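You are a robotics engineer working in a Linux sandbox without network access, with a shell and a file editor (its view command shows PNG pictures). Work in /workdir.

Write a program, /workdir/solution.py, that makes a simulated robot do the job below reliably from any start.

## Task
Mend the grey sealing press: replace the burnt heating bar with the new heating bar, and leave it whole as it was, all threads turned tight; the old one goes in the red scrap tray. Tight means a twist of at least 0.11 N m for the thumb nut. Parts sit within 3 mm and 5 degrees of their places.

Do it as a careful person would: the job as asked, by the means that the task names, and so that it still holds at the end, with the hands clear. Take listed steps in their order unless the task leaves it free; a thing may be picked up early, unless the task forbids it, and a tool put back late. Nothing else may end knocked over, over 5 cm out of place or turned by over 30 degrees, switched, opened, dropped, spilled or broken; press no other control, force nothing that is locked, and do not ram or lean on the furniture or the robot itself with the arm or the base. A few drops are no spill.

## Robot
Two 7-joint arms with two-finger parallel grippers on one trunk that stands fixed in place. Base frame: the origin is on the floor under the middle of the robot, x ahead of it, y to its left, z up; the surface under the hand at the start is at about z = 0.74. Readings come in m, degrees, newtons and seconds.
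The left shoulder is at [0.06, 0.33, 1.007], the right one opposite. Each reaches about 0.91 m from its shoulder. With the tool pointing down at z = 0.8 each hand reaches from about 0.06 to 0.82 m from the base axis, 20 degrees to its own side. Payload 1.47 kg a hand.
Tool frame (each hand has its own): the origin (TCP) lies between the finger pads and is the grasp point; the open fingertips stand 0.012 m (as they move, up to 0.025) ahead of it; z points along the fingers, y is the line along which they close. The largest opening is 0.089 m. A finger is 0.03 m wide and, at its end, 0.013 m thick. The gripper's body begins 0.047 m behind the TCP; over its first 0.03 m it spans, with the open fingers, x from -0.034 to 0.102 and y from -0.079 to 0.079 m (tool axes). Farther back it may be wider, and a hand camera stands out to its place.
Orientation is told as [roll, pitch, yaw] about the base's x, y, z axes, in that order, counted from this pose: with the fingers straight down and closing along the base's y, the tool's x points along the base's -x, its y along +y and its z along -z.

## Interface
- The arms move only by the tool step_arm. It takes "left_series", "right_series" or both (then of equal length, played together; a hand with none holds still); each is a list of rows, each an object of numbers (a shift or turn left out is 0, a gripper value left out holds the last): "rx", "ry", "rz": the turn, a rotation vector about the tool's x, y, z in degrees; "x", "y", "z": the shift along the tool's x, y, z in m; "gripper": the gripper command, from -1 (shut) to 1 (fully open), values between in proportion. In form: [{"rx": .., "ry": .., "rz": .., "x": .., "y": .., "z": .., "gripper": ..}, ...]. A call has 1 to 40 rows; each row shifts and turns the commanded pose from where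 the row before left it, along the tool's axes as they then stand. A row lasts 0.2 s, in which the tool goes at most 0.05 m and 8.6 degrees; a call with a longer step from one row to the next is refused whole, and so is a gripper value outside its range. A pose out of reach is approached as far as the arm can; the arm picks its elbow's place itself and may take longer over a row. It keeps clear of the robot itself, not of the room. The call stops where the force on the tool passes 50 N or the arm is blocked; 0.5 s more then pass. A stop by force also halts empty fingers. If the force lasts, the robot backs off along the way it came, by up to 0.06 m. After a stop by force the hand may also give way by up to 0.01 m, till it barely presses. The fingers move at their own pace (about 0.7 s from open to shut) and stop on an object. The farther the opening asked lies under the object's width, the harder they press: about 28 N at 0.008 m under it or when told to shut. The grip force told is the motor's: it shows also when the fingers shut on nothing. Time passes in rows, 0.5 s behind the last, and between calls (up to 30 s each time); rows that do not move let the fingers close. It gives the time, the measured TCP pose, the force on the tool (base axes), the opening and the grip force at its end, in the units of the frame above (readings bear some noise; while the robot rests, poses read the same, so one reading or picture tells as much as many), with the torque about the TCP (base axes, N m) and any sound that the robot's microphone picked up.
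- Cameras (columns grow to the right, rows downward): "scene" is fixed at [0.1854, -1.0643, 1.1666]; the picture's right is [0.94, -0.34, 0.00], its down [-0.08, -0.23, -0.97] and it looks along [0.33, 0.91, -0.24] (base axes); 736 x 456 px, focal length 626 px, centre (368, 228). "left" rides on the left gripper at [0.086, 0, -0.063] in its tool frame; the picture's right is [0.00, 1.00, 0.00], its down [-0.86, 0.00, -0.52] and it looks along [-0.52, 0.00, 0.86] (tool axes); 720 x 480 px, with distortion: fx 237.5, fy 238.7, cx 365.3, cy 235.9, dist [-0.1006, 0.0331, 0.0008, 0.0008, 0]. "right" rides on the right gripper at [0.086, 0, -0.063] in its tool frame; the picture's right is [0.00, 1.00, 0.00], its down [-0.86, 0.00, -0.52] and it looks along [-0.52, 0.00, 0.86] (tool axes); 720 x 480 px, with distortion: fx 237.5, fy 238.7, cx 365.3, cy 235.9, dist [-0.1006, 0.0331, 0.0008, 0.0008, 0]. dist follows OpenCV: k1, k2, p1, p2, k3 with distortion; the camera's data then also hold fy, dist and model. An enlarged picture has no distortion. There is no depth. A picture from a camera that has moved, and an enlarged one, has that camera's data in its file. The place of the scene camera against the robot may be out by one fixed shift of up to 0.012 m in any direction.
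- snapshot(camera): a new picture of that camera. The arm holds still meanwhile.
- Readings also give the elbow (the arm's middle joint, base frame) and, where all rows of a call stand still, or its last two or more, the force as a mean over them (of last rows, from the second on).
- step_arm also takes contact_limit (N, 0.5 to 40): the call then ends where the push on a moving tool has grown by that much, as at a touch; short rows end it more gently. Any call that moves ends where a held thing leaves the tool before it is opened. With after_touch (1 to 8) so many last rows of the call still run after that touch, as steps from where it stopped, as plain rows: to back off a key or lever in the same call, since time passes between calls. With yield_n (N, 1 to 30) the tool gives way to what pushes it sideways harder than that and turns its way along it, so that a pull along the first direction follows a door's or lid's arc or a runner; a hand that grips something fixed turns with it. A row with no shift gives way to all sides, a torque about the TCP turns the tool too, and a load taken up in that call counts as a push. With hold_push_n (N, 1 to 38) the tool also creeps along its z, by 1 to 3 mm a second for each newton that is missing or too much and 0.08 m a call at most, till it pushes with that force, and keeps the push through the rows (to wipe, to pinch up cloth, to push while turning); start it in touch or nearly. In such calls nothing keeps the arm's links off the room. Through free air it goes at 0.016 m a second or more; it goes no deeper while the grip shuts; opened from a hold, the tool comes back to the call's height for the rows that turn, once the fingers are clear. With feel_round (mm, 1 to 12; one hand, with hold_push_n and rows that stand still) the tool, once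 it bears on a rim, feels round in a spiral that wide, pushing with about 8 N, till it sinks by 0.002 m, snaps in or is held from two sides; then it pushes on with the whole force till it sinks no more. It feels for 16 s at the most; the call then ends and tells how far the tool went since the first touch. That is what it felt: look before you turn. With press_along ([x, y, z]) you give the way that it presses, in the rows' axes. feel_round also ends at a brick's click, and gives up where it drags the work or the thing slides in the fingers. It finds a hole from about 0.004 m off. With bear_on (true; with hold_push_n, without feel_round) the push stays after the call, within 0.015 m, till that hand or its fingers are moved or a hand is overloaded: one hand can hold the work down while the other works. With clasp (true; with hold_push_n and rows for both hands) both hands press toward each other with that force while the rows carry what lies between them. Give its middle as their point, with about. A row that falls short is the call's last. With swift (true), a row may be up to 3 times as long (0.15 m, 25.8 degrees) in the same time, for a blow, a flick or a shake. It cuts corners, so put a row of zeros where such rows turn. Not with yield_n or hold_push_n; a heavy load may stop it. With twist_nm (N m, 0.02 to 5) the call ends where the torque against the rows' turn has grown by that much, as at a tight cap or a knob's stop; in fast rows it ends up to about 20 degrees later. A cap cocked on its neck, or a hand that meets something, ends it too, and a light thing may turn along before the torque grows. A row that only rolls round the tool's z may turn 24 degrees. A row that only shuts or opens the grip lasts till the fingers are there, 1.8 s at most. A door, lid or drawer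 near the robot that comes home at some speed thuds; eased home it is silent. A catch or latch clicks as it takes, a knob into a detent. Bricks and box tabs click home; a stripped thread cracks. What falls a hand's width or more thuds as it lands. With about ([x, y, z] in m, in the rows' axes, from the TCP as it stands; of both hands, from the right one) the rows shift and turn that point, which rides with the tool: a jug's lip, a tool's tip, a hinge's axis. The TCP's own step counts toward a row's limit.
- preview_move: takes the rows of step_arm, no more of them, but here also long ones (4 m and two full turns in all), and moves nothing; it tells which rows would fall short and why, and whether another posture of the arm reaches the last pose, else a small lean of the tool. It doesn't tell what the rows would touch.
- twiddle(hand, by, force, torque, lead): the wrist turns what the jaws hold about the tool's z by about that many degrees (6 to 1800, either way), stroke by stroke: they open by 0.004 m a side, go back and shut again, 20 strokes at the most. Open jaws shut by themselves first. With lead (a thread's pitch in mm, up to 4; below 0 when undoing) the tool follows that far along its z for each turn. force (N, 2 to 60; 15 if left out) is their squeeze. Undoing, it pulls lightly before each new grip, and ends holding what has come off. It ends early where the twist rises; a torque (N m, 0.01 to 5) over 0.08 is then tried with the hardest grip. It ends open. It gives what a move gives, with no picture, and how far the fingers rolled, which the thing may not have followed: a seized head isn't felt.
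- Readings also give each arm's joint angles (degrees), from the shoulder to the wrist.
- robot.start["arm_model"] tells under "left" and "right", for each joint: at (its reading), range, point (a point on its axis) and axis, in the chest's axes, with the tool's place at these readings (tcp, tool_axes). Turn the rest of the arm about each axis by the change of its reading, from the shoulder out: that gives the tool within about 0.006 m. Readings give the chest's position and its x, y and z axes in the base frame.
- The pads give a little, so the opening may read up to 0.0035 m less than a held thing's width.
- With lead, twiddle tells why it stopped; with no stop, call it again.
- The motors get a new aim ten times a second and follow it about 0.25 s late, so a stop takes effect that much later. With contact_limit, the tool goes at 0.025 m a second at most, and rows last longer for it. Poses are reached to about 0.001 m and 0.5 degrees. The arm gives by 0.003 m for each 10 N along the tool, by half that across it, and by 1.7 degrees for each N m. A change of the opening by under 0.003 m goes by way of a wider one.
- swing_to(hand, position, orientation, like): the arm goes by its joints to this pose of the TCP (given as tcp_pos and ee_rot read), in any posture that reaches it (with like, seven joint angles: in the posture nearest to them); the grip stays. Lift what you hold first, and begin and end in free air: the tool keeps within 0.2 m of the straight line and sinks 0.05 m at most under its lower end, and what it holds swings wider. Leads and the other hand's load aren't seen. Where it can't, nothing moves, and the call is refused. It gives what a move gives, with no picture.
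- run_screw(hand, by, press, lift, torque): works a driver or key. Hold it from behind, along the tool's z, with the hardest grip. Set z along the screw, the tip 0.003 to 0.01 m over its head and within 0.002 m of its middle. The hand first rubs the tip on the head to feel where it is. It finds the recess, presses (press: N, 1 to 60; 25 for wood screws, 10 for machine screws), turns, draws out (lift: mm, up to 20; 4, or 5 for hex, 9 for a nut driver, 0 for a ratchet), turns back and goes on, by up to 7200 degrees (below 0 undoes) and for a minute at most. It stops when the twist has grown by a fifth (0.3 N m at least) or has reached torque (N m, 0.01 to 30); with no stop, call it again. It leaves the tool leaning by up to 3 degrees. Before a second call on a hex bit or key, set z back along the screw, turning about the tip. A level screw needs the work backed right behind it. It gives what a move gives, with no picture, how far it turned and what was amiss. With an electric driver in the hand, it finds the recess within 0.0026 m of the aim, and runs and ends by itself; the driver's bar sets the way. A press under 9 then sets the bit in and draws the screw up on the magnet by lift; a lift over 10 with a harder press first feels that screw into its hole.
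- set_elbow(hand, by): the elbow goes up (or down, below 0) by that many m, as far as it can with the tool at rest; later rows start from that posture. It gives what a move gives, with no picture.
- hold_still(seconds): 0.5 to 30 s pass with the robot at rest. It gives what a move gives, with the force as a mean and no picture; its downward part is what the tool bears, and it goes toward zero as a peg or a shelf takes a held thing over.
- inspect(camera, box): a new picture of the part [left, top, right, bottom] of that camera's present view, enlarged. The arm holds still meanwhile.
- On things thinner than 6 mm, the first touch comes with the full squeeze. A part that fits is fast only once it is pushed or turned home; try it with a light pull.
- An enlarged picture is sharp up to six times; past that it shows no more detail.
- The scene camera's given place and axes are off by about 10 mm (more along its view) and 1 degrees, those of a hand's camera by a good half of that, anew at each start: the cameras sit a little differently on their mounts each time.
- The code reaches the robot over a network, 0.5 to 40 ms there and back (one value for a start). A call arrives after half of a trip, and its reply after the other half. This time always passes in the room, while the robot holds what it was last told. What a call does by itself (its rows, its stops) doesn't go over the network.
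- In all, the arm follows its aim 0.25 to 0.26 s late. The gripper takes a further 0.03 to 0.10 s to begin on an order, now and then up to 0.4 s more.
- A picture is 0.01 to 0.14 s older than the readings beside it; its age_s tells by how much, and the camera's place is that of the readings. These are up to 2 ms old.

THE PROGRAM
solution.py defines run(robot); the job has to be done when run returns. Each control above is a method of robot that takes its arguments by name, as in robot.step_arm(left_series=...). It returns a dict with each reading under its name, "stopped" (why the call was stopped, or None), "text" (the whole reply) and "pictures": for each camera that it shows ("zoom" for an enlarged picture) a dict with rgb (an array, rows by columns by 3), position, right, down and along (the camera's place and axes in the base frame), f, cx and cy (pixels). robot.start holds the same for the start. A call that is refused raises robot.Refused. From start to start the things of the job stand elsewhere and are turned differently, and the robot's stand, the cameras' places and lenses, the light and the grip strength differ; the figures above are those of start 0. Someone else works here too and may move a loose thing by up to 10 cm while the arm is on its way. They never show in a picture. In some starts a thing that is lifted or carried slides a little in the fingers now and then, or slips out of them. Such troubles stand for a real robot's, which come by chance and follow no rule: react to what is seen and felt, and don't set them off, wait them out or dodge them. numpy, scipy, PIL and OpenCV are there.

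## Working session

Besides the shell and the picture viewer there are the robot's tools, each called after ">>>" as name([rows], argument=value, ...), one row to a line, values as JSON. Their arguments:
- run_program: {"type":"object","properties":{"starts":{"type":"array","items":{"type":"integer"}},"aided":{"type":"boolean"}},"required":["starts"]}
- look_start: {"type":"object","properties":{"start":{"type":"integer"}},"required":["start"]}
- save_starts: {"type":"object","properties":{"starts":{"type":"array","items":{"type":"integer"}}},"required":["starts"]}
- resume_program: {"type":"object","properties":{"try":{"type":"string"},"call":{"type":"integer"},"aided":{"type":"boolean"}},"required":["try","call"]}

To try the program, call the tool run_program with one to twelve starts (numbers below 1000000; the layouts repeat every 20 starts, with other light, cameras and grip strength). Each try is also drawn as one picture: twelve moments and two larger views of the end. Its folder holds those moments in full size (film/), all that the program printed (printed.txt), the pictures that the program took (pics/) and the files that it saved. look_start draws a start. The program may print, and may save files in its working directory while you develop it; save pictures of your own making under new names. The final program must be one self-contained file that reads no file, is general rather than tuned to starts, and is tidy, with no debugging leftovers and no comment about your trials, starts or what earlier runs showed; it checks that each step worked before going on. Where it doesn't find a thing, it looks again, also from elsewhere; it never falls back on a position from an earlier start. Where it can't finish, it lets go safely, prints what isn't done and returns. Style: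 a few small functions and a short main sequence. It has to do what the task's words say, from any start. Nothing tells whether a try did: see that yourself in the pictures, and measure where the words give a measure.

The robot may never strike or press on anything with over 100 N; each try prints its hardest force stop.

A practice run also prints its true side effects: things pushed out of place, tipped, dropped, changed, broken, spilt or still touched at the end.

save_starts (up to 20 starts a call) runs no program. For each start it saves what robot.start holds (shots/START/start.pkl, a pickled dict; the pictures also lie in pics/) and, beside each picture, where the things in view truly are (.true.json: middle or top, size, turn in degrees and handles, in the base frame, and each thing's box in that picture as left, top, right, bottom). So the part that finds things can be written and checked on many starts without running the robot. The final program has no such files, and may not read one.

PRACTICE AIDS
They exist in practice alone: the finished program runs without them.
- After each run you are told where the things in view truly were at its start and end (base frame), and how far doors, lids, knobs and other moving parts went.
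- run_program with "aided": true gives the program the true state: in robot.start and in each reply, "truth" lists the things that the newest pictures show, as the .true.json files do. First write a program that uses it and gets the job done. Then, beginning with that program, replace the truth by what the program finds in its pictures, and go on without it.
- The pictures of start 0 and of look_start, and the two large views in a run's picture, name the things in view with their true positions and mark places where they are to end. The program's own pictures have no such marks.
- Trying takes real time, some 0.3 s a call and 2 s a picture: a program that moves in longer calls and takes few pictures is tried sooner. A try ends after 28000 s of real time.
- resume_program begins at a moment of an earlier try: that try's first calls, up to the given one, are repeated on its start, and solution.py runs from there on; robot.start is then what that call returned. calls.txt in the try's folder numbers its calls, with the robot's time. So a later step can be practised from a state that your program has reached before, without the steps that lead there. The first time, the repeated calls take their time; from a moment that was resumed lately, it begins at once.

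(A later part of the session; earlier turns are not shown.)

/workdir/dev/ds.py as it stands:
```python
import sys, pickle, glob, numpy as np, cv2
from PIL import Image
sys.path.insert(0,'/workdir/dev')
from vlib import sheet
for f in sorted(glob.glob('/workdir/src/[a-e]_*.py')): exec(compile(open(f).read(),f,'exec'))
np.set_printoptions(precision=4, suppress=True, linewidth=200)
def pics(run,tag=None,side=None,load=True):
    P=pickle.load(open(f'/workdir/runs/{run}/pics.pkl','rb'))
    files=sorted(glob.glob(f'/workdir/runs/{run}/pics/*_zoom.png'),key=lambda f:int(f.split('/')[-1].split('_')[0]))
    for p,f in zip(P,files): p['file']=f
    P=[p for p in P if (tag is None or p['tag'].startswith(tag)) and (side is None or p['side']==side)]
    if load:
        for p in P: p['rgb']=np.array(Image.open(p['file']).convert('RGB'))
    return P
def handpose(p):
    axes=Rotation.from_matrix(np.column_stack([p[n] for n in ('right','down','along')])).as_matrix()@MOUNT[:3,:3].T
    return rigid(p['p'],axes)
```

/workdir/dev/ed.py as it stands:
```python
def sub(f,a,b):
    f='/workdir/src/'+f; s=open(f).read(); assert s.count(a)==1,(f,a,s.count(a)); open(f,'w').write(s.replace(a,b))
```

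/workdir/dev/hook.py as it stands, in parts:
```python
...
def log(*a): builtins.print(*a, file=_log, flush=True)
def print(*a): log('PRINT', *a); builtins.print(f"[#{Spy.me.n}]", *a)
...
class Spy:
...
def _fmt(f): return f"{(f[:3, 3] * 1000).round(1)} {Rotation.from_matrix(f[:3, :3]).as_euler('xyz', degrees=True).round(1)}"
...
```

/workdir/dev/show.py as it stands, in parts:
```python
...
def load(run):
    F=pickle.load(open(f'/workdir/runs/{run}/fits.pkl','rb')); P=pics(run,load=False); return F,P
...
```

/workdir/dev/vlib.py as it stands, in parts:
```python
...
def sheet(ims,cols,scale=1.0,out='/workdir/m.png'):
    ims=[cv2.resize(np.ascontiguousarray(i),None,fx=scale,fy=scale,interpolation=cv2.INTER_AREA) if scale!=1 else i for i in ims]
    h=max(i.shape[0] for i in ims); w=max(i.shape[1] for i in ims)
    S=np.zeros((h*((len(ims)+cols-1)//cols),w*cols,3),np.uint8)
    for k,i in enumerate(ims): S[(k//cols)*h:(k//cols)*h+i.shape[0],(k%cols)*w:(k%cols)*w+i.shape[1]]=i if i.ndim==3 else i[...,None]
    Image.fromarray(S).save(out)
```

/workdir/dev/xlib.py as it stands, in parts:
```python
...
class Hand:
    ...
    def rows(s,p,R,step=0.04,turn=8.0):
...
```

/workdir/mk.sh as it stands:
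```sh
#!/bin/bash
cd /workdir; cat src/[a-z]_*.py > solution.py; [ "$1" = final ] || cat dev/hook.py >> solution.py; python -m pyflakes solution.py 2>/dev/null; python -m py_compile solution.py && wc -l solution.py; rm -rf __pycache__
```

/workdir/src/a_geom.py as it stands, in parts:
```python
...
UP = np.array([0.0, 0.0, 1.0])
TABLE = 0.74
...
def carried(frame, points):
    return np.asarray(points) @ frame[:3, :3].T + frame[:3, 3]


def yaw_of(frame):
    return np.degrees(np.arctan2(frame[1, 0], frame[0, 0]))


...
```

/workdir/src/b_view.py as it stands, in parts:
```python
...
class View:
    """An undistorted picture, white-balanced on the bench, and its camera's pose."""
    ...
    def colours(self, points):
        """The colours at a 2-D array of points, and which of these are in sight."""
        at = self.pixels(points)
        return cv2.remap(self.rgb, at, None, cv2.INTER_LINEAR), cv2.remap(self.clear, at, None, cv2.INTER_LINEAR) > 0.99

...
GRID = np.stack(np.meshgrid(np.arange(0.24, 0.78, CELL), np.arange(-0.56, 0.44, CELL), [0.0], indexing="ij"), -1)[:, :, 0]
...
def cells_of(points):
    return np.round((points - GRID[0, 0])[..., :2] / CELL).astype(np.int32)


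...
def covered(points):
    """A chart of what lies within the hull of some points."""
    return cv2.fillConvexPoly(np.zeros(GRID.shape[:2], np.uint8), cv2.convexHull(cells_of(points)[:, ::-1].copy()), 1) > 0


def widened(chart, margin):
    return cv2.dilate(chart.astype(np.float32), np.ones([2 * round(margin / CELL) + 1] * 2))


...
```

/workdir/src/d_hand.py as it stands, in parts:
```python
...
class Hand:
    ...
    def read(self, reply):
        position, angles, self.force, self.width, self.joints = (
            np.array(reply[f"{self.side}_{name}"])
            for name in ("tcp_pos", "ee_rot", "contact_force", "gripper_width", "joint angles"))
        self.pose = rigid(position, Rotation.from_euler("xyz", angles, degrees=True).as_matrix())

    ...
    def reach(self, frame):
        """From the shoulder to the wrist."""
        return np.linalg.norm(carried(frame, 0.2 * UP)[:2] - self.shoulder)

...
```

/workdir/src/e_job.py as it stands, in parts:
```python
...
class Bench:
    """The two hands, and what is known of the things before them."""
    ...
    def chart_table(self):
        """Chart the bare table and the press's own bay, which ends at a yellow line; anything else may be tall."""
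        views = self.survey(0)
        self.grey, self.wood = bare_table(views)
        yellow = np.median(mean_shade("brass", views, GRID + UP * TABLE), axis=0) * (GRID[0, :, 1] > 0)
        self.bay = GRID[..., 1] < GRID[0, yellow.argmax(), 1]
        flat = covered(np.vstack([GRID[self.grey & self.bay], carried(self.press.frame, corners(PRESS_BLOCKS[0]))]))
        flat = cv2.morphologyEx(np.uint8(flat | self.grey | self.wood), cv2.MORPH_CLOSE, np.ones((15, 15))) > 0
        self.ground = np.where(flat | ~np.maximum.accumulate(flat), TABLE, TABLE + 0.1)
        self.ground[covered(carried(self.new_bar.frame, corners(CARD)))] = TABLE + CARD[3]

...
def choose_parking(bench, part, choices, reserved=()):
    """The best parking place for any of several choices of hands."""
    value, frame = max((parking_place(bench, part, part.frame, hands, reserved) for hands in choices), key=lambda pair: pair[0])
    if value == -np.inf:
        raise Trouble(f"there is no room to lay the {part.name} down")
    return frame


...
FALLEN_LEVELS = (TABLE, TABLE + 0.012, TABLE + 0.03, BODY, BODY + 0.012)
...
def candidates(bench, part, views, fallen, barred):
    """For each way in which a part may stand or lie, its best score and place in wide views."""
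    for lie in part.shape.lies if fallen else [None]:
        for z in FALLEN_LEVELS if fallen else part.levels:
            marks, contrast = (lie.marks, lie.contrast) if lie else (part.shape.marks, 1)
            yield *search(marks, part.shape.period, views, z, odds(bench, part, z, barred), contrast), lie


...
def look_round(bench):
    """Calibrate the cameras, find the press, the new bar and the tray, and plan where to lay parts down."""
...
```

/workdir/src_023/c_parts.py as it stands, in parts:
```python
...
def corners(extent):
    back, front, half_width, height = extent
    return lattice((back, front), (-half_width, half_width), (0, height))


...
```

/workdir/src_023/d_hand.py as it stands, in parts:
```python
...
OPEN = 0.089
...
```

```bash
cd /workdir; sed -n 301,600p src/e_job.py; cat dev/hook.py
```

```text
NUT_GRIP = BODY + 0.0395  # the TCP's height at a nut on its stud: the fingertips just clear the cover


def stroke_ends(hand, nut):
    """The hand's poses at a nut on its stud, turned fully clockwise and fully anticlockwise."""
    return [pose(*nut.frame[:2, 3], NUT_GRIP, 75 * hand.sign + way * STROKE / 2) for way in (-1, 1)]


def grip_nut(hand, nut, at):
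    if hand.width < 0.028:
        hand.grip(0.031)
    hand.go(at, roll=19)
    hand.grip(0)
    if not hand.grips(nut):
        raise Trouble("the fingers missed the thumb nut")


def comes_free(hand):
    """Pull lightly on what is gripped."""
    here, height = hand.aim, hand.pose[2, 3]
    hand.play([np.r_[0.002 * UP, 0, 0, 0]] * 2 + [np.zeros(6)] * 3)
    if hand.force[2] > -2.5 and hand.pose[2, 3] > height + 0.002:
        return True
    hand.go(here)
    return False


def unscrew(hand, nut):
    """Turn a nut till it is off its thread, and keep hold of it."""
    start, end = stroke_ends(hand, nut)
    reach_down(hand, start, 0.035)
    hand.settle(start)
    for count in range(30):
        grip_nut(hand, nut, start)
        hand.go(end, roll=15)
        if nut.frame[2, 3] + (count + 3) * STROKE_RISE > BODY + NUT_LOOSE and comes_free(hand):
            return
    raise Trouble("the thumb nut does not come off")


def screw_down(bench, hand, nut):
    """Run a nut down its stud, tighten it, and check that it bears the twist and sits low."""
    end, start = stroke_ends(hand, nut)
    reach_down(hand, pose(z=0.003) @ start, 0.035)
    hand.settle(pose(z=0.003) @ start)
    for count in range(30):
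        rise, push = (0.003, 0.0015) if count < 3 else (0, 0)  # a push starts the thread
        grip_nut(hand, nut, pose(z=rise) @ start)
        if push:
            hand.go(pose(z=rise - push) @ start)
        if hand.slide(pose(z=rise - push) @ end, roll=12, twist_nm=0.12):
            break
    for _ in range(4):
        grip_nut(hand, nut, start)
        tight = hand.slide(start @ pose(yaw=-60), roll=2, twist_nm=0.19) and abs(np.degrees(between(start, hand.pose)[5])) < 20
        if tight:
            break
    let_go(hand)
    locate(bench, nut, [hand])
    if not tight or nut.frame[2, 3] > BODY + NUT_TIGHT + 0.002:
        raise Trouble("the thumb nut is not tight")


# ---------------------------------------------------------------- parts that have fallen

MEETING = pose(0.42, 0, 0.94)  # where the hands pass a part to each other


def tipped(yaw, lean):
    """A hand's pose at a nut, leaning about the nut's middle."""
    return pose(z=0.008, yaw=yaw) @ leaning(pitch=lean) @ pose(z=NUT.grip - 0.008)


def holds(part):
    """The poses of a hand that takes a part, in the part's frame, each with its drawback."""
    if part.shape is not NUT:
        return [(pose(along, 0, part.shape.grip, yaw), 3 * abs(along))
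                for along in (0, -0.02, 0.02, -0.04, 0.04) for yaw in (0, 180)]
    on_side = part.lie is not None and part.lie.roll == 90
    return [(tipped(yaw, lean), on_side * abs(yaw) / 60 + lean / 100)
            for yaw in range(-180, 180, 15) for lean in ((-20, -10, 0) if part.lie else (0,))]


def best_hold(bench, part, frame, relief):
    """The best way to take a part at a frame: how cramped it is, its drawback, the hand and its pose."""
    underside = gripper_underside(part.opening())
    return min(((crowding(relief, frame @ hold, underside) + 100 * (hand.reach(frame @ hold) > REACH + 0.03),
                 drawback + hand.strain(frame @ hold), hand, frame @ hold)
                for hold, drawback in holds(part) for hand in bench.hands), key=lambda way: way[:2])


def rake(bench, part, relief):
    """Draw a part out of a tight corner, with the shut fingertips on its top."""
    shape, tips = part.shape, gripper_underside(0)
    touches = [levelled(part.frame) @ pose(yaw=yaw) @ pose(-0.006, 0, shape.extent[3] + TIP)
               for yaw in (range(0, 360, 30) if shape is NUT else (-90, 90))]
    hand, touch = min(itertools.product(bench.hands, touches),
                      key=lambda way: 0.1 * crowding(relief, way[1], tips) + way[0].strain(way[1]))

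    def trouble(shift):
        swept = sum(crowding(relief, pose(*shift * share) @ part.frame, shape.spine())
                    + crowding(relief, pose(*shift * share) @ touch, tips) for share in (0.3, 0.6, 1))
        return swept + best_hold(bench, part, pose(*shift) @ part.frame, widened(relief, 0.006))[0] + 20 * np.linalg.norm(shift)

    shift = min(np.vstack([ring(0, distance, 0, 12) for distance in (0.025, 0.04, 0.06)]), key=trouble)
    bench.make_way(hand)
    hand.travel(touch)
    hand.grip(0)
    hand.go(pose(z=0.03) @ touch, pace=0.01, contact_limit=6)
    hand.slide(pose(z=-0.008) @ touch, pace=0.002, contact_limit=3)
    hand.slide(pose(*shift) @ hand.aim, pace=0.003, hold_push_n=6)
    part.frame = pose(*shift) @ part.frame
    hand.rise()
    hand.grip(OPEN)


def hand_over(bench, giver):
    """Pass a long part, held on its side or back, to the other hand, which takes it from its top; returns that hand."""
    part, shape, taker = giver.part, giver.part.shape, next(hand for hand in bench.hands if hand is not giver)
    if abs(giver.width - shape.width) < 0.0025:
        roll, upright = 180, pose(z=shape.extent[3]) @ leaning(roll=180)
    else:
        roll = -90 if part.lie.roll < 0 else 90
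        upright = pose(z=shape.width / 2) @ leaning(roll=roll) @ pose(z=-giver.width / 2)
    giver.held = giver.held @ upright
    facing = pose(yaw=180 * (giver.held[1, 2] * giver.sign > -0.5))
    giver.travel(MEETING @ facing)
    giver.go(MEETING @ leaning(roll=-giver.sign * abs(roll) / 2) @ facing)
    frame, along = giver.aim @ giver.held, np.linalg.inv(giver.held)[0, 3]
    grasp = frame @ pose(along + (0.05 if along < 0.01 else -0.05), 0, shape.grip, 180 * (frame[0, 0] > 0))
    back = pose(z=0.18)
    taker.travel(levelled(grasp @ back))
    taker.grip(shape.width + 0.03)
    taker.go(grasp @ back, grasp @ pose(z=0.05))
    taker.go(grasp, pace=0.005, contact_limit=8)
    taker.take(part, frame)
    giver.part = None
    giver.grip(giver.width + 0.02)
    giver.go(giver.aim @ back, levelled(giver.aim @ back))
    giver.grip(OPEN)
    giver.withdraw()
    taker.go(levelled(grasp))
    return taker


def lay_aside(bench, hand, part):
    """Lay the held part where both hands reach it; one that has fallen is turned toward upright on the way."""
    place = choose_parking(bench, part, [bench.hands])
    if part.lie and part.shape is NUT:
        lean = -np.degrees(np.arcsin(hand.aim[2, 0]))
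        hand.held = np.linalg.inv(tipped(0, min(lean + 70, 60)))
    elif part.lie and part is not bench.old_bar and part.frame[2, 2] > 0.997 and part.frame[2, 3] < TABLE + 0.015:
        hand = hand_over(bench, hand)
    put(bench, hand, place)


# ---------------------------------------------------------------- the job

ATTEMPTS, SHIFTS = 6, 8


def move(bench, part, support, place):
    """Bring a part to a place, given in the frame of a support or else in the base frame; returns the hand that saw it there."""
    def goal():
        return support.frame @ place if support else place

    def upright():
        return not part.lie or support is bench.tray

    def in_place():
        within = 0.028 if support is not bench.press else 0.003 if part is bench.arm else 0.007
        highest = carried(part.frame, part.shape.spine())[:, 2].max()
        return upright() and misfit(part.shape, part.frame, goal()) < within and highest < goal()[2, 3] + within / 3

    for _ in range(SHIFTS):
        hand = locate(bench, part, bench.hands, goal())
        if in_place():
            return hand
        on_press = part.frame[2, 3] > TABLE + 0.02
        direct = upright() and not (on_press and support is bench.press)
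        if direct and support:
            locate(bench, support, [hand])
            hand = locate(bench, part, bench.hands, goal())
        relief = widened(bench.relief(part), 0.004)
        grasps = sorted((part.frame @ turn @ pose(z=part.shape.grip) for turn in part.shape.turns()), key=hand.strain)
        grasps = [grasp for grasp in grasps if on_press or not crowding(relief, grasp, gripper_underside(part.opening()))]
        if direct and upright() and grasps and max(hand.reach(part.frame), hand.reach(goal())) < REACH + 0.03:
            pick(bench, hand, part, grasps[0])
            put(bench, hand, goal(), seated=support is bench.press)
            continue
        cramped, _, hand, grasp = best_hold(bench, part, part.frame, relief)
        if cramped and not on_press:
            rake(bench, part, relief)
        else:
            pick(bench, hand, part, grasp)
            lay_aside(bench, hand, part)
    raise Trouble(f"the {part.name} is not in its place")


def fasten(bench, nut, x):
    screw_down(bench, move(bench, nut, bench.press, pose(x, 0, NUT_LOOSE)), nut)


def empty_hands(bench):
    """Take the fingers off the work, and lay aside what a hand still holds."""
    for hand in sorted(bench.hands, key=lambda hand: hand.part is not None):
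        if hand.part:
            bench.make_way(hand)
            lift(hand)
            put(bench, hand, choose_parking(bench, hand.part, [[hand]]))
        let_go(hand)


def persist(step, bench, *arguments):
    """Do a step, starting it afresh where it goes wrong."""
    for attempt in range(ATTEMPTS):
        try:
            if attempt:
                empty_hands(bench)
            return step(bench, *arguments)
        except (Trouble, bench.robot.Refused) as trouble:
            if attempt == ATTEMPTS - 1:
                raise
            print(f"{trouble}; trying again")


def note_press(bench):
    """Note where the parts are that belong on the press."""
    for nut, x in zip(bench.nuts, (-STUD, STUD)):
        nut.frame = bench.press.frame @ pose(x, 0, NUT_TIGHT)
    bench.cover.frame = bench.old_bar.frame = bench.press.frame


def look_round(bench):
    """Calibrate the cameras, find the press, the new bar and the tray, and plan where to lay parts down."""
    for hand in bench.hands:
        hand.calibrate(bench.station(hand, 0))
    bench.views.clear()
    for part in (bench.arm, bench.new_bar, bench.tray):
        part.frame = None
        part.frame = next(sightings(bench, part))[0]
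    bench.press.frame = pose(*bench.arm.frame[:2, 3], BODY, yaw_of(bench.arm.frame))
    note_press(bench)
    bench.chart_table()
    parked = [bench.cover, bench.arm, *bench.nuts]
    for number, part in enumerate(parked):
        choices = [[hand] for hand in bench.hands if hand.reach(part.frame) < REACH]
        part.parking = choose_parking(bench, part, choices, parked[:number])


def find_press(bench):
    locate(bench, bench.press, bench.hands)
    note_press(bench)


def mend(bench):
    press = bench.press
    persist(look_round, bench)
    persist(move, bench, bench.arm, None, bench.arm.parking)
    persist(find_press, bench)
    for part in (*bench.nuts, bench.cover):
        persist(move, bench, part, None, part.parking)
    persist(move, bench, bench.old_bar, bench.tray, pose(z=TRAY_FLOOR[3]))
    press.shape = PINS
    persist(move, bench, bench.new_bar, press, pose())
    press.shape = NEW_BAR
    persist(move, bench, bench.cover, press, pose())
    press.shape = COVER
    for nut, x in zip(bench.nuts, (-STUD, STUD)):
        persist(fasten, bench, nut, x)
    press.shape = NUTS
    persist(move, bench, bench.arm, press, pose(z=ARM_SEAT))


def clear_hands(bench):
    empty_hands(bench)
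    for hand in bench.hands:
        hand.withdraw()


def run(robot):
    bench = Bench(robot)
    for step, outcome in ((mend, "The press is mended"), (lambda bench: persist(clear_hands, bench), "The hands are clear")):
        try:
            step(bench)
            print(f"{outcome}.")
        except (Trouble, robot.Refused) as trouble:
            print(f"{outcome.replace(' is ', ' is not ').replace(' are ', ' are not ')}: {trouble}.")


# ---- dev hook
import pickle, builtins, traceback
_log = open('log.txt', 'w')
def log(*a): builtins.print(*a, file=_log, flush=True)
def print(*a): log('PRINT', *a); builtins.print(f"[#{Spy.me.n}]", *a)
np.set_printoptions(precision=4, suppress=True, linewidth=200)
class Spy:
    def __init__(s, robot): Spy.me = s; s.robot, s.start, s.Refused, s.n, s.pics, s.last, s.tag, s.truth, s.fits = robot, robot.start, robot.Refused, 0, [], robot.start, '', {}, []
    def __getattr__(s, name):
        def call(**k):
            s.n += 1; r = getattr(s.robot, name)(**k)
            if 'time_s' in r: s.last = r
            if r.get('truth'): s.truth = r['truth']
            if name == 'inspect':
                r['pictures']['zoom']['idx'] = len(s.pics); pic = dict(r['pictures']['zoom']); pic.pop('rgb'); side = k['camera']
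                s.pics.append(dict(pic, n=s.n, tag=s.tag, side=side, box=k['box'], p=s.last.get(side + '_tcp_pos'), rot=s.last.get(side + '_ee_rot'), w=s.last.get(side + '_gripper_width'), truth=r.get('truth')))
            elif name == 'swing_to': log(f"  #{s.n} SWING {k['hand']}", r[k['hand'] + '_joint angles'], r[k['hand'] + '_tcp_pos'])
            elif name == 'step_arm':
                side = 'left' if 'left_series' in k else 'right'; g = lambda n: np.array(r[side + '_' + n]); rows = k[side + '_series']
                opt = {a: b for a, b in k.items() if 'series' not in a}
                extra = [l[:160] for l in r['text'].split('\n') if not l.startswith(('left_', 'right_', 'chest', 'time', 'stopped')) and 'joints allow' not in l]
                log(f"  #{s.n} t={r['time_s']} {side[0]} {len(rows)}{' g' if 'gripper' in rows[0] else ''} {opt or ''} p={g('tcp_pos')} r={g('ee_rot')} F={g('contact_force')} Tz={g('torque')[2]} w={g('gripper_width')} q={g('joint angles')[:3]} {'STOP ' + r['stopped'][:90] if r['stopped'] else ''} {extra or ''}")
            return r
        return call
def _fmt(f): return f"{(f[:3, 3] * 1000).round(1)} {Rotation.from_matrix(f[:3, :3]).as_euler('xyz', degrees=True).round(1)}"
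_view_init = View.__init__
def _vi(self, picture, camera, tint): _view_init(self, picture, camera, tint); self.idx, self.tint, self.hidden = picture['idx'], tint, []
View.__init__ = _vi
_hide = View.hide
def _hd(self, points): _hide(self, points); self.hidden.append(points)
View.hide = _hd
_fit = fit
def fit(outlines, views, start, freedom, reach):
    frame = _fit(outlines, views, start, freedom, reach); s = Spy.me
    name = next((k for k, v in globals().items() if isinstance(v, Shape) and v.outlines is outlines), 'FINGERS')
    want = dict(ARM='cloth cover|press arm', COVER='cloth cover', NEW_BAR='new heating bar', OLD_BAR='burnt heating bar', NUT='thumb nut', TRAY='red scrap tray', PINS='grey press body', NUTS='thumb nut').get(name, '').split('|')
    tr = [t for t in s.truth if t['name'] in want and 'centre' in t]
    log(f"FIT {len(s.fits)} {name} {'hand' if freedom is IN_FINGERS else 'flat' if freedom is FLAT else 'loose'} {_fmt(frame)} moved {(between(start, frame)[:3] * 1000).round(1)} agree {[round(float(agreement([o], frame, views)), 2) for o in outlines]}", [(t['centre'], t['yaw'], t['tilt']) for t in tr])
    s.fits.append(dict(name=name, start=start, frame=frame, freedom=freedom, n=s.n, views=[(v.idx, v.camera, v.tint, v.hidden) for v in views], truth=s.truth))
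    return frame
_search = search
def search(shape, views, z, bias):
    r = _search(shape, views, z, bias); log('SEARCH', next(k for k, v in globals().items() if v is shape), '%.2f' % r[0], _fmt(r[1]), [v.idx for v in views]); return r
def _wrap(name):
    f = globals()[name]
    def g(*a, **k):
        log(f"STEP {name} #{Spy.me.n} t={Spy.me.last['time_s']}", [x.name if isinstance(x, Part) else x.side if isinstance(x, Hand) else _fmt(x) for x in a if isinstance(x, (Part, Hand, np.ndarray))])
        return f(*a, **k)
    globals()[name] = g
for _n in ('move', 'put', 'unscrew', 'screw_down'): _wrap(_n)
_run = run
def run(robot):
    s = Spy(robot)
    if not all(k in s.start.get('pictures', {}) for k in ('left', 'right')):
        s.start = dict(s.start, pictures={k: robot.snapshot(camera=k)['pictures'][k] for k in ('left', 'right')})
    try: _run(s)
    except Exception: log(traceback.format_exc()); raise
    finally: pickle.dump(s.pics, open('pics.pkl', 'wb')); pickle.dump(s.fits, open('fits.pkl', 'wb'))
```

```bash
cd /workdir; cat dev/t1.py dev/xres.py dev/lv.py dev/ed.py; ls dev; ls runs | tr '\n' ' '
```

```text
from ds import *
import time,sys
C=pickle.load(open('c4.pkl','rb'))
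def sv(s,side,tag='survey'):
    p=pics(f'015_start{s}',tag,side)[0]; return View(p,handpose(p)@C[s,side][0],C[s,side][1]),p['truth']
class H: 
    def __init__(s,sign): s.sign=sign; s.shoulder=np.array([0.06,0.33*sign])
    reach=Hand.reach
import types
FAKE=types.SimpleNamespace(start=pickle.load(open('../shots/0/start.pkl','rb')))
ims=[]
for s in range(12):
    (a,ta),(b,tb)=sv(s,'left'),sv(s,'right'); T={t['name']:t for t in ta+tb}
    B=Bench(FAKE)
    B.views[0]=[a,b]; out=[]; t0=time.time()
    for part,n,dy in ((B.arm,'cloth cover',180),(B.new_bar,'new heating bar',0),(B.tray,'red scrap tray',0)):
        R=sorted([search(part.shape,[a,b],z,odds(B,part,z,[])) for z in part.levels],key=lambda r:-r[0]); part.frame=R[0][1]; B.press.frame=B.arm.frame
        t=T[n]; err=lambda f:np.linalg.norm(f[:2,3]-t['centre'][:2])*1000
        out.append(' '.join('%.2f:%d'%(r[0],err(r[1])) for r in R)+' dyaw %d z %.3f'%((yaw_of(part.frame)-t['yaw']-dy+part.shape.period/2)%part.shape.period-part.shape.period/2,part.frame[2,3]))
    B.press.frame=pose(*B.arm.frame[:2,3],BODY,yaw_of(B.arm.frame)); t1=time.time()
    try: P=plan_parking(B)
    except Trouble as e: print(e); P={}
    print(s,' | '.join(out),'%.1f %.1f'%(t1-t0,time.time()-t1))
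    G=GRID+UP*TABLE; im=np.where((GRID[...,1]>0)[...,None],a.colours(G)[0],b.colours(G)[0]); g,w=bare_table([a,b]); im=im*170; im[g|w]*=[0.8,1.1,0.8]; im=np.clip(im,0,255).astype(np.uint8)
    for part,f in P.items(): cv2.polylines(im,[cv2.convexHull(((carried(f,part.shape.box())-GRID[0,0])[:,1::-1]/CELL).astype(np.int32))],True,(0,0,255),2)
    ims.append(im[::-1,::-1])
sheet(ims,3,1.25)

def truth_of(name): return [t for t in Spy.me.truth if t['name']==name and 'centre' in t]
def restore(bench):
    """bench state from truth, for resumed practice"""
    for h in bench.hands: h.withdraw()
    for h in bench.hands: h.calibrate(bench.station(h,0))
    T={}; nuts=[]
    for h in bench.hands:
        h.picture(WIDE_BOX)
        for t in Spy.me.truth:
            if 'centre' in t:
                T[t['name']]=t
                if t['name']=='thumb nut' and t['centre'] not in [n['centre'] for n in nuts]: nuts.append(t)
    log(T.keys(), nuts)
    fr=lambda n,z,dy=0: pose(*T[n]['centre'][:2],z,T[n]['yaw']+dy)
    bench.press.frame=fr('grey press body',BODY,180)@pose(-0.0195,-0.004)
    bench.arm.frame=fr('press arm',TABLE,180)@pose(-0.015)
    bench.cover.frame=fr('cloth cover',TABLE); bench.new_bar.frame=fr('new heating bar',0.752); bench.tray.frame=fr('red scrap tray',TABLE)
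    bench.old_bar.frame=fr('burnt heating bar',0.744)
    for n,t in zip(bench.nuts,sorted(nuts,key=lambda t:t['centre'][1])): n.frame=pose(*t['centre'][:2],TABLE)
    for p in (bench.arm,bench.cover,bench.new_bar,bench.old_bar,*bench.nuts): p.parking=p.frame
    views=bench.survey(0); grey,wood=bare_table(views)
    yellow = np.median(chart_of("brass", views, TABLE), axis=0) * (GRID[0, :, 1] > 0)
    bench.bay = GRID[grey, 1].min(), GRID[0, yellow.argmax(), 1]
    bench.press.shape=PINS
def photos(bench,hand,part,tag):
    Spy.me.tag=tag; bench.views.clear(); bench.survey(0); bench.make_way(hand)
    g=grasp_for([hand],part.shape,part.frame)[1]; above=hand.nearest(pose(*g[:2,3],TRAVEL+0.03,yaw_of(g))@pose(0.03))
    for y in (-0.1,0,0.1):
        hand.travel(hand.nearest(above@pose(y=y))); hand.rest(); hand.view((120,20,600,340))
    log('TRUTH',tag,truth_of(part.name)); Spy.me.tag=''
from ds import *
_cache={}
def views_of(run,ids):
    if run not in _cache:
        P=pics(run,load=False); F=pickle.load(open(f'/workdir/runs/{run}/fits.pkl','rb')); cal={}
        for f in F:
            if f['name']!='FINGERS':
                for i,cam,tint,hid in f['views']: cal[P[i]['side']]=(np.linalg.inv(handpose(P[i]))@cam,tint)
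        for f in F:
            if f['name']=='FINGERS':
                i,cam,tint,hid=f['views'][0]; cal[P[i]['side']]=(np.linalg.inv(f['frame'])@MOUNT,tint)
        _cache[run]=P,cal
    P,cal=_cache[run]; out=[]
    for i in ids:
        p=dict(P[i]); p['rgb']=np.array(Image.open(p['file']).convert('RGB')); mount,tint=cal[p['side']]
        h=Hand.__new__(Hand); h.pose=handpose(p); h.mount,h.tint,h.width=mount,tint,p['w']; h.picture=lambda box:p
        v=h.view(None); v.p=p; out.append(v)
    return out
def truth(v,name): return [t for t in v.p['truth'] or [] if t['name']==name and 'centre' in t]
def fmt(f): return f"{(f[:3, 3] * 1000).round(1)} {Rotation.from_matrix(f[:3, :3]).as_euler('xyz', degrees=True).round(1)}"
def sub(f,a,b):
    f='/workdir/src/'+f; s=open(f).read(); assert s.count(a)==1,(f,a,s.count(a)); open(f,'w').write(s.replace(a,b))
ba.py
ba2.py
ba3.py
ba4.py
ba5.py
c1.pkl
c1.py
c2.pkl
c2.py
c3.pkl
c3.py
c3e.pkl
c4.pkl
c4.py
c5.py
c6.py
cal.pkl
cal6.pkl
col.py
col2.py
d1.py
ds.py
e1.py
e10.py
e11.py
e12.py
e2.py
e3.py
e4.py
e5.py
e6.py
e7.py
e8.py
e9.py
ed.py
eyes.pkl
fing.pkl
fingfit.pkl
fl.py
fl2.py
fl3.py
fl4.py
hook.py
inhand.py
lies.py
lv.py
o1.py
r1.py
r2.py
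r3.py
r4.py
rays.pkl
refit.py
show.py
sp.py
t1.py
t5.py
t6.py
t7.py
vlib.py
x1.py
x2.py
x3.py
xlib.py
xres.py
002_start3 003_start3 004_start3 005_start3 006_start3 007_start3 008_start23 008_start3 008_start43 009_start23 009_start3 010_start3 011_start1 011_start12 011_start20 011_start3 012_start1 012_start3 012_start5 012_start6 013_start1 013_start3 013_start5 013_start6 014_start1 014_start3 014_start5 014_start6 015_start0 015_start1 015_start10 015_start11 015_start2 015_start3 015_start4 015_start5 015_start6 015_start7 015_start8 015_start9 016_start0 016_start1 016_start12 016_start14 016_start3 016_start6 017_start6 018_start0 018_start1 018_start12 018_start14 018_start3 018_start6 019_start100 019_start101 019_start103 019_start106 019_start112 019_start114 020_start100 021_start100 022_start100 023_start100 
```

```bash
cd /workdir; python - <<'E'
s=open('dev/hook.py').read()
a=s.index('_search = search'); b=s.index('_run = run')
new='''def _name_of(marks):
    for k, v in globals().items():
        if isinstance(v, Shape):
            if v.marks is marks: return k
            for l in v.lies:
                if l.marks is marks: return f'{k}/{l.roll}'
_cands = candidates
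def candidates(bench, part, views, fallen, barred):
    r = list(_cands(bench, part, views, fallen, barred))
    log('SEARCH', part.name, [v.idx for v in views], ' | '.join('%.2f %s %s %d' % (s, l and l.roll, (f[:3, 3] * 1000).round().astype(int), yaw_of(f)) for s, f, l in sorted(r, key=lambda c: -c[0])[:3]))
    return r
_home = home_in
def home_in(marks, views, guess, overhang):
    r = _home(marks, views, guess, overhang); s = Spy.me
    log('HOME', _name_of(marks), '%.2f' % r[0], _fmt(r[1]), [v.idx for v in views])
    s.fits.append(dict(name='HOME ' + _name_of(marks), start=guess, frame=r[1], freedom=None, n=s.n, views=[(v.idx, v.camera, v.tint, v.hidden) for v in views], truth=s.truth))
    return r
def _truth_of(part):
    want = part.name.replace('scrap tray', 'red scrap tray')
    return [(t['centre'], t['yaw'], t['tilt']) for t in Spy.me.truth if t['name'] == want and 'centre' in t]
def _wrap(name):
    f = globals()[name]
    def g(*a, **k):
        log(f"STEP {name} #{Spy.me.n} t={Spy.me.last['time_s']}", [(x.name + (f' lie {x.lie.roll}' if x.lie else '') + ('' if x.frame is None else ' ' + _fmt(x.frame))) if isinstance(x, Part) else x.side if isinstance(x, Hand) else _fmt(x) for x in a if isinstance(x, (Part, Hand)) or (isinstance(x, np.ndarray) and x.shape == (4, 4))])
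        r = f(*a, **k)
        if name == 'peer': log('PEER', _fmt(r[0]), r[1] and r[1].roll, _truth_of(a[2]))
        if name == 'choose_parking': log('PARK', _fmt(r))
        return r
    globals()[name] = g
for _n in ('move', 'put', 'pick', 'screw_down', 'peer', 'rake', 'hand_over', 'lay_aside', 'choose_parking', 'empty_hands'): _wrap(_n)
DROP = 0.0; DROPS = 3; DROP_ONLY = ''
_carry = carry
def carry(bench, hand, target):
    s = Spy.me
    if s.drops < DROPS and DROP_ONLY in hand.part.name and s.rng.random() < DROP: s.drop = True; s.drops += 1
    try: _carry(bench, hand, target)
    finally: s.drop = False
'''
s=s[:a]+new+s[b:]
s=s.replace("""s.fits = robot, robot.start, robot.Refused, 0, [], robot.start, '', {}, []""","""s.fits = robot, robot.start, robot.Refused, 0, [], robot.start, '', {}, []; s.drop, s.drops = False, 0; s.rng = np.random.default_rng(int(robot.start['pictures'].get('left', {'rgb': np.zeros(1)})['rgb'].sum()))""")
s=s.replace("""            s.n += 1; r = getattr(s.robot, name)(**k)
""","""            if s.drop and name == 'step_arm':
                s.drop = False; key = next(a for a in k if 'series' in a); rows = [dict(r) for r in k[key][:s.rng.integers(len(k[key])) + 1]]
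                rows[-1]['gripper'] = 2 * (s.last[key[:-7] + '_gripper_width'] + 0.008) / OPEN - 1
                s.n += 1; s.robot.step_arm(**{key: rows}); k = {key: [{'gripper': -1}]}; print('INJECTED DROP after row', len(rows))
            s.n += 1; r = getattr(s.robot, name)(**k)
""")
open('dev/hook.py','w').write(s)
E
cat dev/ds.py | head -40; ./mk.sh
```

```text
import sys, pickle, glob, numpy as np, cv2
from PIL import Image
sys.path.insert(0,'/workdir/dev')
from vlib import sheet
for f in sorted(glob.glob('/workdir/src/[a-e]_*.py')): exec(compile(open(f).read(),f,'exec'))
np.set_printoptions(precision=4, suppress=True, linewidth=200)
def pics(run,tag=None,side=None,load=True):
    P=pickle.load(open(f'/workdir/runs/{run}/pics.pkl','rb'))
    files=sorted(glob.glob(f'/workdir/runs/{run}/pics/*_zoom.png'),key=lambda f:int(f.split('/')[-1].split('_')[0]))
    for p,f in zip(P,files): p['file']=f
    P=[p for p in P if (tag is None or p['tag'].startswith(tag)) and (side is None or p['side']==side)]
    if load:
        for p in P: p['rgb']=np.array(Image.open(p['file']).convert('RGB'))
    return P
def handpose(p):
    axes=Rotation.from_matrix(np.column_stack([p[n] for n in ('right','down','along')])).as_matrix()@MOUNT[:3,:3].T
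    return rigid(p['p'],axes)
1300 solution.py
```

```bash
cd /workdir/dev; cat > t2.py <<'E'
from ds import *
import time,sys,types
C=pickle.load(open('c4.pkl','rb'))
def sv(s,side,tag='survey'):
    p=pics(f'015_start{s}',tag,side)[0]; return View(p,handpose(p)@C[s,side][0],C[s,side][1]),p['truth']
FAKE=types.SimpleNamespace(start=pickle.load(open('../shots/0/start.pkl','rb')))
ims=[]
Hand.calibrate=lambda *a:None
for s in range(12):
    (a,ta),(b,tb)=sv(s,'left'),sv(s,'right'); T={t['name']:t for t in ta+tb}
    B=Bench(FAKE); B.survey=lambda n:[a,b]; t0=time.time()
    try: look_round(B)
    except Trouble as e: print(e)
    t1=time.time(); out=[]
    for part,n,dy in ((B.arm,'cloth cover',180),(B.new_bar,'new heating bar',0),(B.tray,'red scrap tray',0)):
        t=T[n]; out.append('%d z %.3f'%(np.linalg.norm(part.frame[:2,3]-t['centre'][:2])*1000,part.frame[2,3]))
    G=GRID+UP*TABLE; im=np.where((GRID[...,1]>0)[...,None],a.colours(G)[0],b.colours(G)[0]); im=im*170; im[B.grey|B.wood]*=[0.8,1.1,0.8]; im[B.ground>0.8]*=[1.2,0.6,0.6]; im=np.clip(im,0,255).astype(np.uint8)
    def draw(part,f,c): cv2.polylines(im,[cv2.convexHull(cells_of(carried(f,corners(part.shape.extent)))[:,::-1].copy())],True,c,1)
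    for part in B.parts:
        if part.parking is not None: draw(part,part.parking,(0,0,255))
    # both-hands places, with all else parked
    for part in B.parts[:4]: part.frame=part.parking
    for part,c in ((B.arm,(255,0,255)),(B.cover,(255,255,0)),(B.new_bar,(0,255,255)),(B.nuts[0],(255,255,255))):
        try: draw(part,choose_parking(B,part,[B.hands]),c)
        except Trouble as e: out.append(str(e))
    print(s,' | '.join(out),'%.1f %.1f'%(t1-t0,time.time()-t1))
    ims.append(im[::-1,::-1])
sheet(ims,3,1.25)
E
python t2.py
```

```text
0 1 z 0.804 | 3 z 0.752 | 2 z 0.740 | there is no room to lay the press arm down 8.4 1.6
1 8 z 0.804 | 0 z 0.752 | 0 z 0.740 | there is no room to lay the press arm down 8.4 1.5
2 0 z 0.804 | 1 z 0.752 | 0 z 0.740 | there is no room to lay the press arm down 8.0 1.5
3 1 z 0.804 | 0 z 0.752 | 0 z 0.740 | there is no room to lay the press arm down 7.9 1.6
4 0 z 0.804 | 1 z 0.752 | 2 z 0.740 | there is no room to lay the press arm down 7.3 1.5
5 5 z 0.804 | 1 z 0.752 | 0 z 0.740 | there is no room to lay the press arm down 7.9 1.5
6 9 z 0.804 | 0 z 0.752 | 2 z 0.740 | there is no room to lay the press arm down | there is no room to lay the cloth cover down 7.9 1.5
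7 3 z 0.804 | 9 z 0.792 | 5 z 0.740 | there is no room to lay the press arm down | there is no room to lay the cloth cover down 8.1 1.5
8 5 z 0.804 | 1 z 0.752 | 5 z 0.740 | there is no room to lay the press arm down | there is no room to lay the thumb nut down 8.1 1.5
9 5 z 0.804 | 1 z 0.752 | 2 z 0.740 | there is no room to lay the press arm down 7.8 1.6
10 4 z 0.804 | 11 z 0.792 | 3 z 0.740 | there is no room to lay the press arm down | there is no room to lay the new heating bar down 8.2 1.5
11 5 z 0.804 | 0 z 0.752 | 9 z 0.740 | there is no room to lay the press arm down 7.9 1.5
```

View /workdir/m.png

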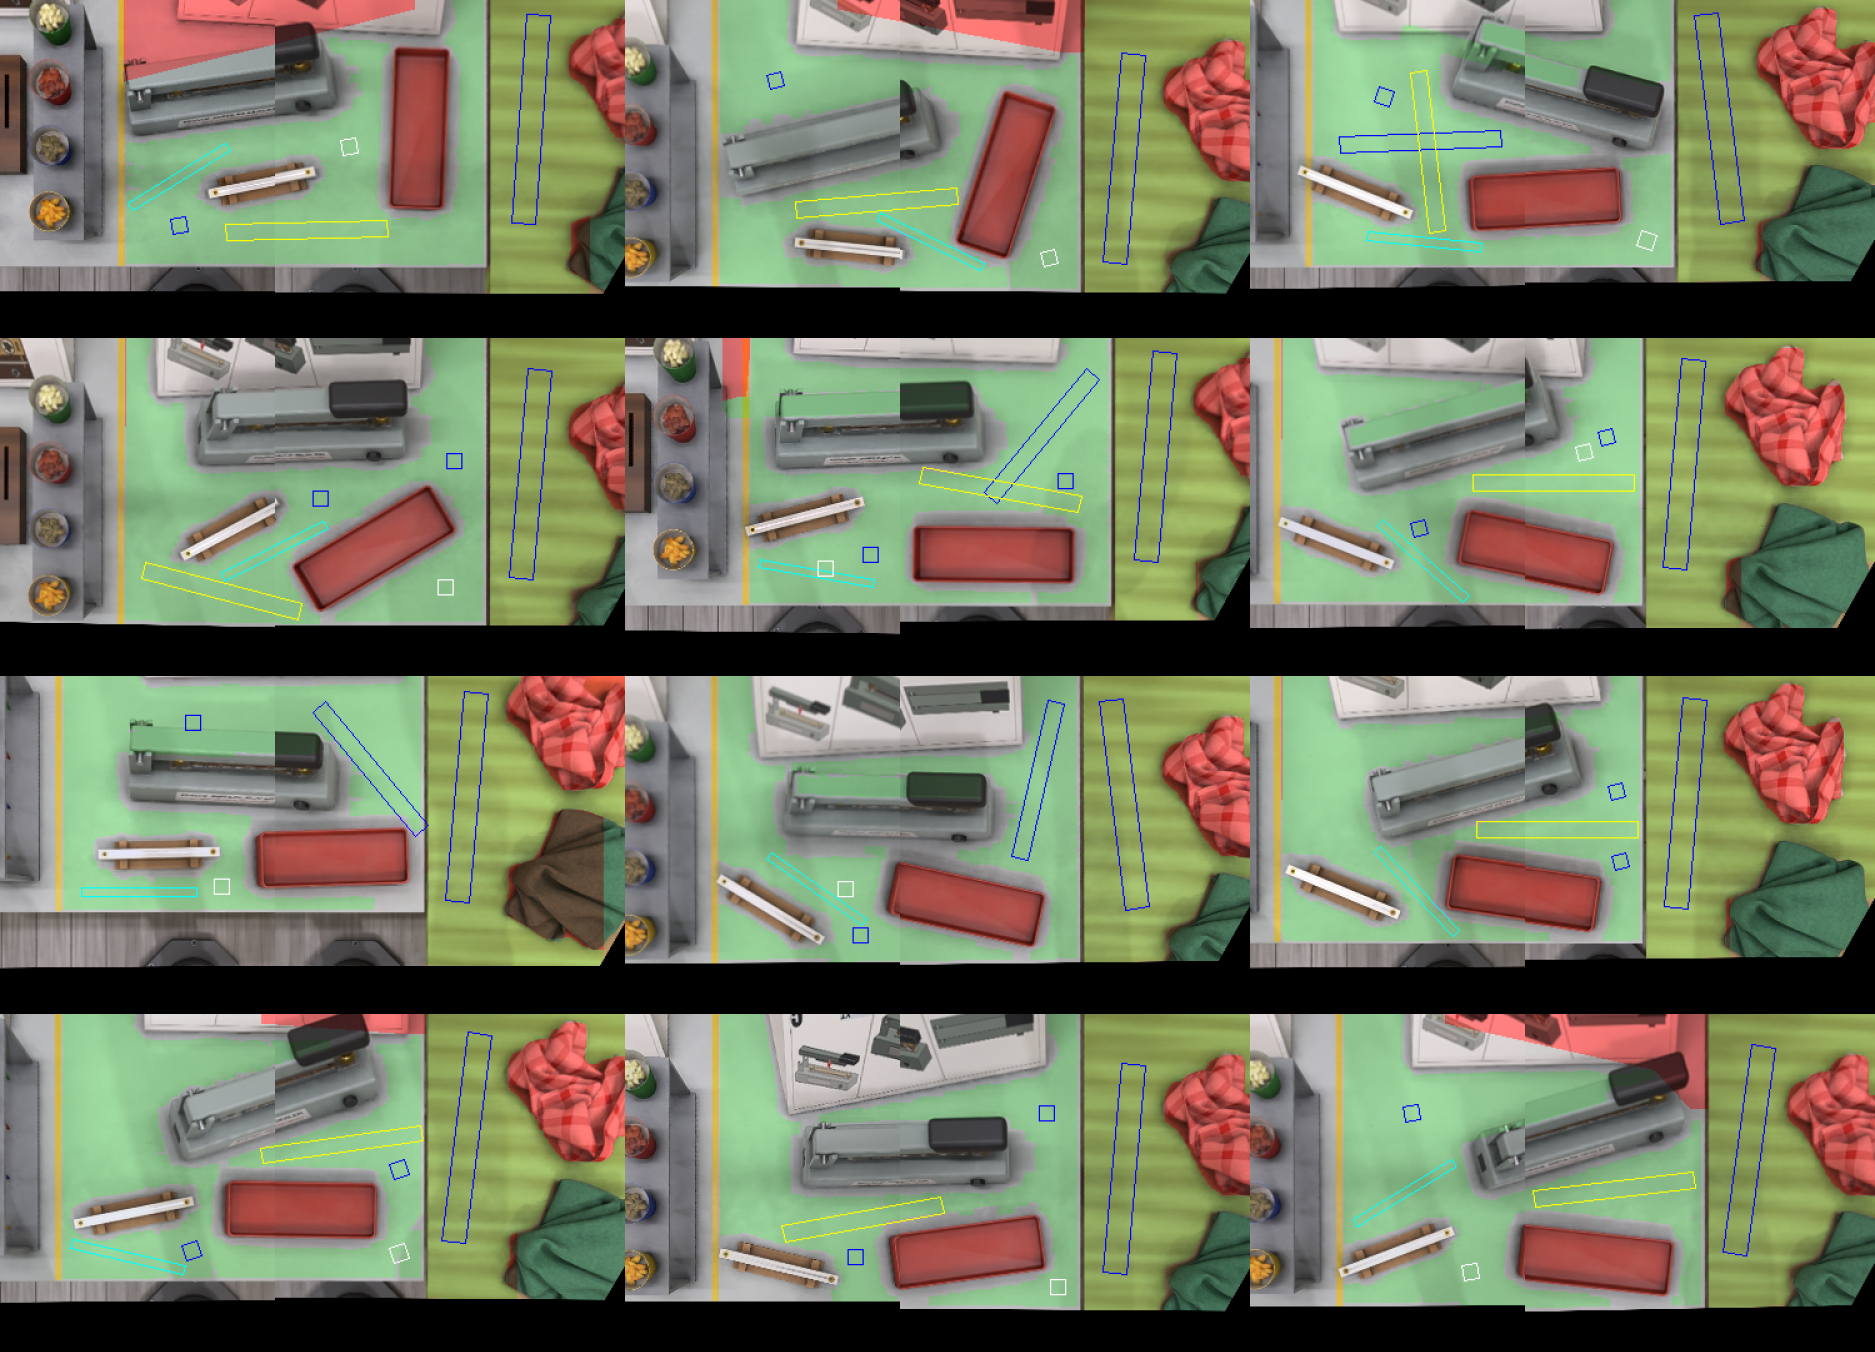

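```bash
cd /workdir/dev; python - <<'E'
from ed import sub
sub('e_job.py','''        flat = covered(np.vstack([GRID[self.grey & self.bay], carried(self.press.frame, corners(PRESS_BLOCKS[0]))]))
        flat = cv2.morphologyEx(np.uint8(flat | self.grey | self.wood), cv2.MORPH_CLOSE, np.ones((15, 15))) > 0
        self.ground = np.where(flat | ~np.maximum.accumulate(flat), TABLE, TABLE + 0.1)
''','''        flat = self.grey | self.wood | (GRID[..., 0] < GRID[self.grey, 0].min())
        for part, margin in ((self.press, 0.07), (self.tray, 0), (self.new_bar, 0)):
            flat |= widened(covered(carried(part.frame, corners(part.shape.extent))), margin) > 0
        self.ground = np.where(widened(flat, 0.02), TABLE, TABLE + 0.1)
''')
sub('e_job.py','''        for z in FALLEN_LEVELS if fallen else part.levels:''','''        for z in FALLEN_LEVELS if fallen else part.levels[:1] if part.frame is None else part.levels:''')
s=open('t2.py').read()
s=s.replace('''    for part in B.parts[:4]: part.frame=part.parking
    for part,c in ((B.arm,(255,0,255)),(B.cover,(255,255,0)),(B.new_bar,(0,255,255)),(B.nuts[0],(255,255,255))):
''','''    out.append('reach L %.3f R %.3f'%tuple(h.reach(B.press.frame) for h in B.hands))
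    for part,c in ((B.arm,(255,0,255)),(B.cover,(255,255,0)),(B.new_bar,(0,255,255)),(B.nuts[0],(255,255,255))):
        if part is B.cover:
            for q in B.parts[:4]: q.frame=q.parking
''')
open('t2.py','w').write(s)
E
python t2.py; cd ..; python - <<'E'
import json,numpy as np,glob
for s in range(20):
    T={}
    for f in glob.glob(f'shots/{s}/pics/*.true.json'):
        d=json.load(open(f))
        for t in (d if isinstance(d,list) else d.get('things',d)):
            if 'centre' in t: T[t['name']]=t
    c=np.array(T['cloth cover']['centre']) if 'cloth cover' in T else np.array(T['grey press body']['centre'])
    print(s,c, 'L %.3f R %.3f'%(np.hypot(c[0]-.06,c[1]-.33),np.hypot(c[0]-.06,c[1]+.33)),T['grey press body']['yaw'])
E
```

```text
0 1 z 0.804 | 3 z 0.752 | 2 z 0.740 | reach L 0.631 R 0.682 5.0 1.5
1 8 z 0.804 | 0 z 0.752 | 0 z 0.740 | reach L 0.539 R 0.630 | there is no room to lay the press arm down 5.4 1.5
2 0 z 0.804 | 1 z 0.752 | 0 z 0.740 | reach L 0.682 R 0.610 5.2 1.5
3 1 z 0.804 | 0 z 0.752 | 0 z 0.740 | reach L 0.682 R 0.622 | there is no room to lay the press arm down 4.9 1.5
4 0 z 0.804 | 1 z 0.752 | 2 z 0.740 | reach L 0.641 R 0.653 | there is no room to lay the press arm down 4.8 1.4
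5 5 z 0.804 | 1 z 0.752 | 0 z 0.740 | reach L 0.603 R 0.696 | there is no room to lay the press arm down 5.1 1.6
6 9 z 0.804 | 0 z 0.752 | 2 z 0.740 | reach L 0.614 R 0.657 | there is no room to lay the press arm down | there is no room to lay the cloth cover down 5.1 1.6
7 3 z 0.804 | 2 z 0.752 | 5 z 0.740 | reach L 0.598 R 0.594 | there is no room to lay the press arm down | there is no room to lay the cloth cover down 5.4 1.6
8 5 z 0.804 | 1 z 0.752 | 5 z 0.740 | reach L 0.603 R 0.663 | there is no room to lay the press arm down | there is no room to lay the thumb nut down 5.0 1.6
9 5 z 0.804 | 1 z 0.752 | 2 z 0.740 | reach L 0.667 R 0.651 | there is no room to lay the press arm down 5.1 1.6
10 4 z 0.804 | 0 z 0.752 | 3 z 0.740 | reach L 0.604 R 0.575 | there is no room to lay the press arm down | there is no room to lay the new heating bar down 5.5 1.5
11 5 z 0.804 | 0 z 0.752 | 9 z 0.740 | reach L 0.680 R 0.577 | there is no room to lay the press arm down 5.2 1.5
0 [0.626 0.049 0.798] L 0.632 R 0.681 -82.0
1 [0.546 0.083 0.798] L 0.545 R 0.638 -77.0
2 [ 0.613 -0.07   0.798] L 0.683 R 0.611 -105.0
3 [ 0.619 -0.061  0.798] L 0.682 R 0.620 -88.0
4 [0.616 0.012 0.798] L 0.641 R 0.653 -88.0
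5 [0.619 0.091 0.798] L 0.608 R 0.700 -75.0
6 [0.611 0.044 0.798] L 0.621 R 0.666 -93.0
7 [ 0.56  -0.004  0.798] L 0.601 R 0.597 -91.0
8 [0.603 0.056 0.798] L 0.608 R 0.666 -75.0
9 [ 0.635 -0.018  0.798] L 0.672 R 0.654 -72.0
10 [ 0.545 -0.029  0.798] L 0.603 R 0.571 -88.0
11 [ 0.586 -0.103  0.798] L 0.681 R 0.573 -74.0
12 [0.584 0.051 0.798] L 0.594 R 0.648 -107.0
13 [ 0.619 -0.074  0.798] L 0.690 R 0.615 -97.0
14 [ 0.582 -0.135  0.798] L 0.699 R 0.557 -84.0
15 [0.536 0.05  0.798] L 0.552 R 0.609 -98.0
16 [ 0.561 -0.1    0.798] L 0.660 R 0.551 -73.0
17 [ 0.625 -0.056  0.798] L 0.684 R 0.628 -87.0
18 [ 0.569 -0.028  0.798] L 0.622 R 0.592 -109.0
19 [0.601 0.002 0.798] L 0.633 R 0.635 -74.0
```

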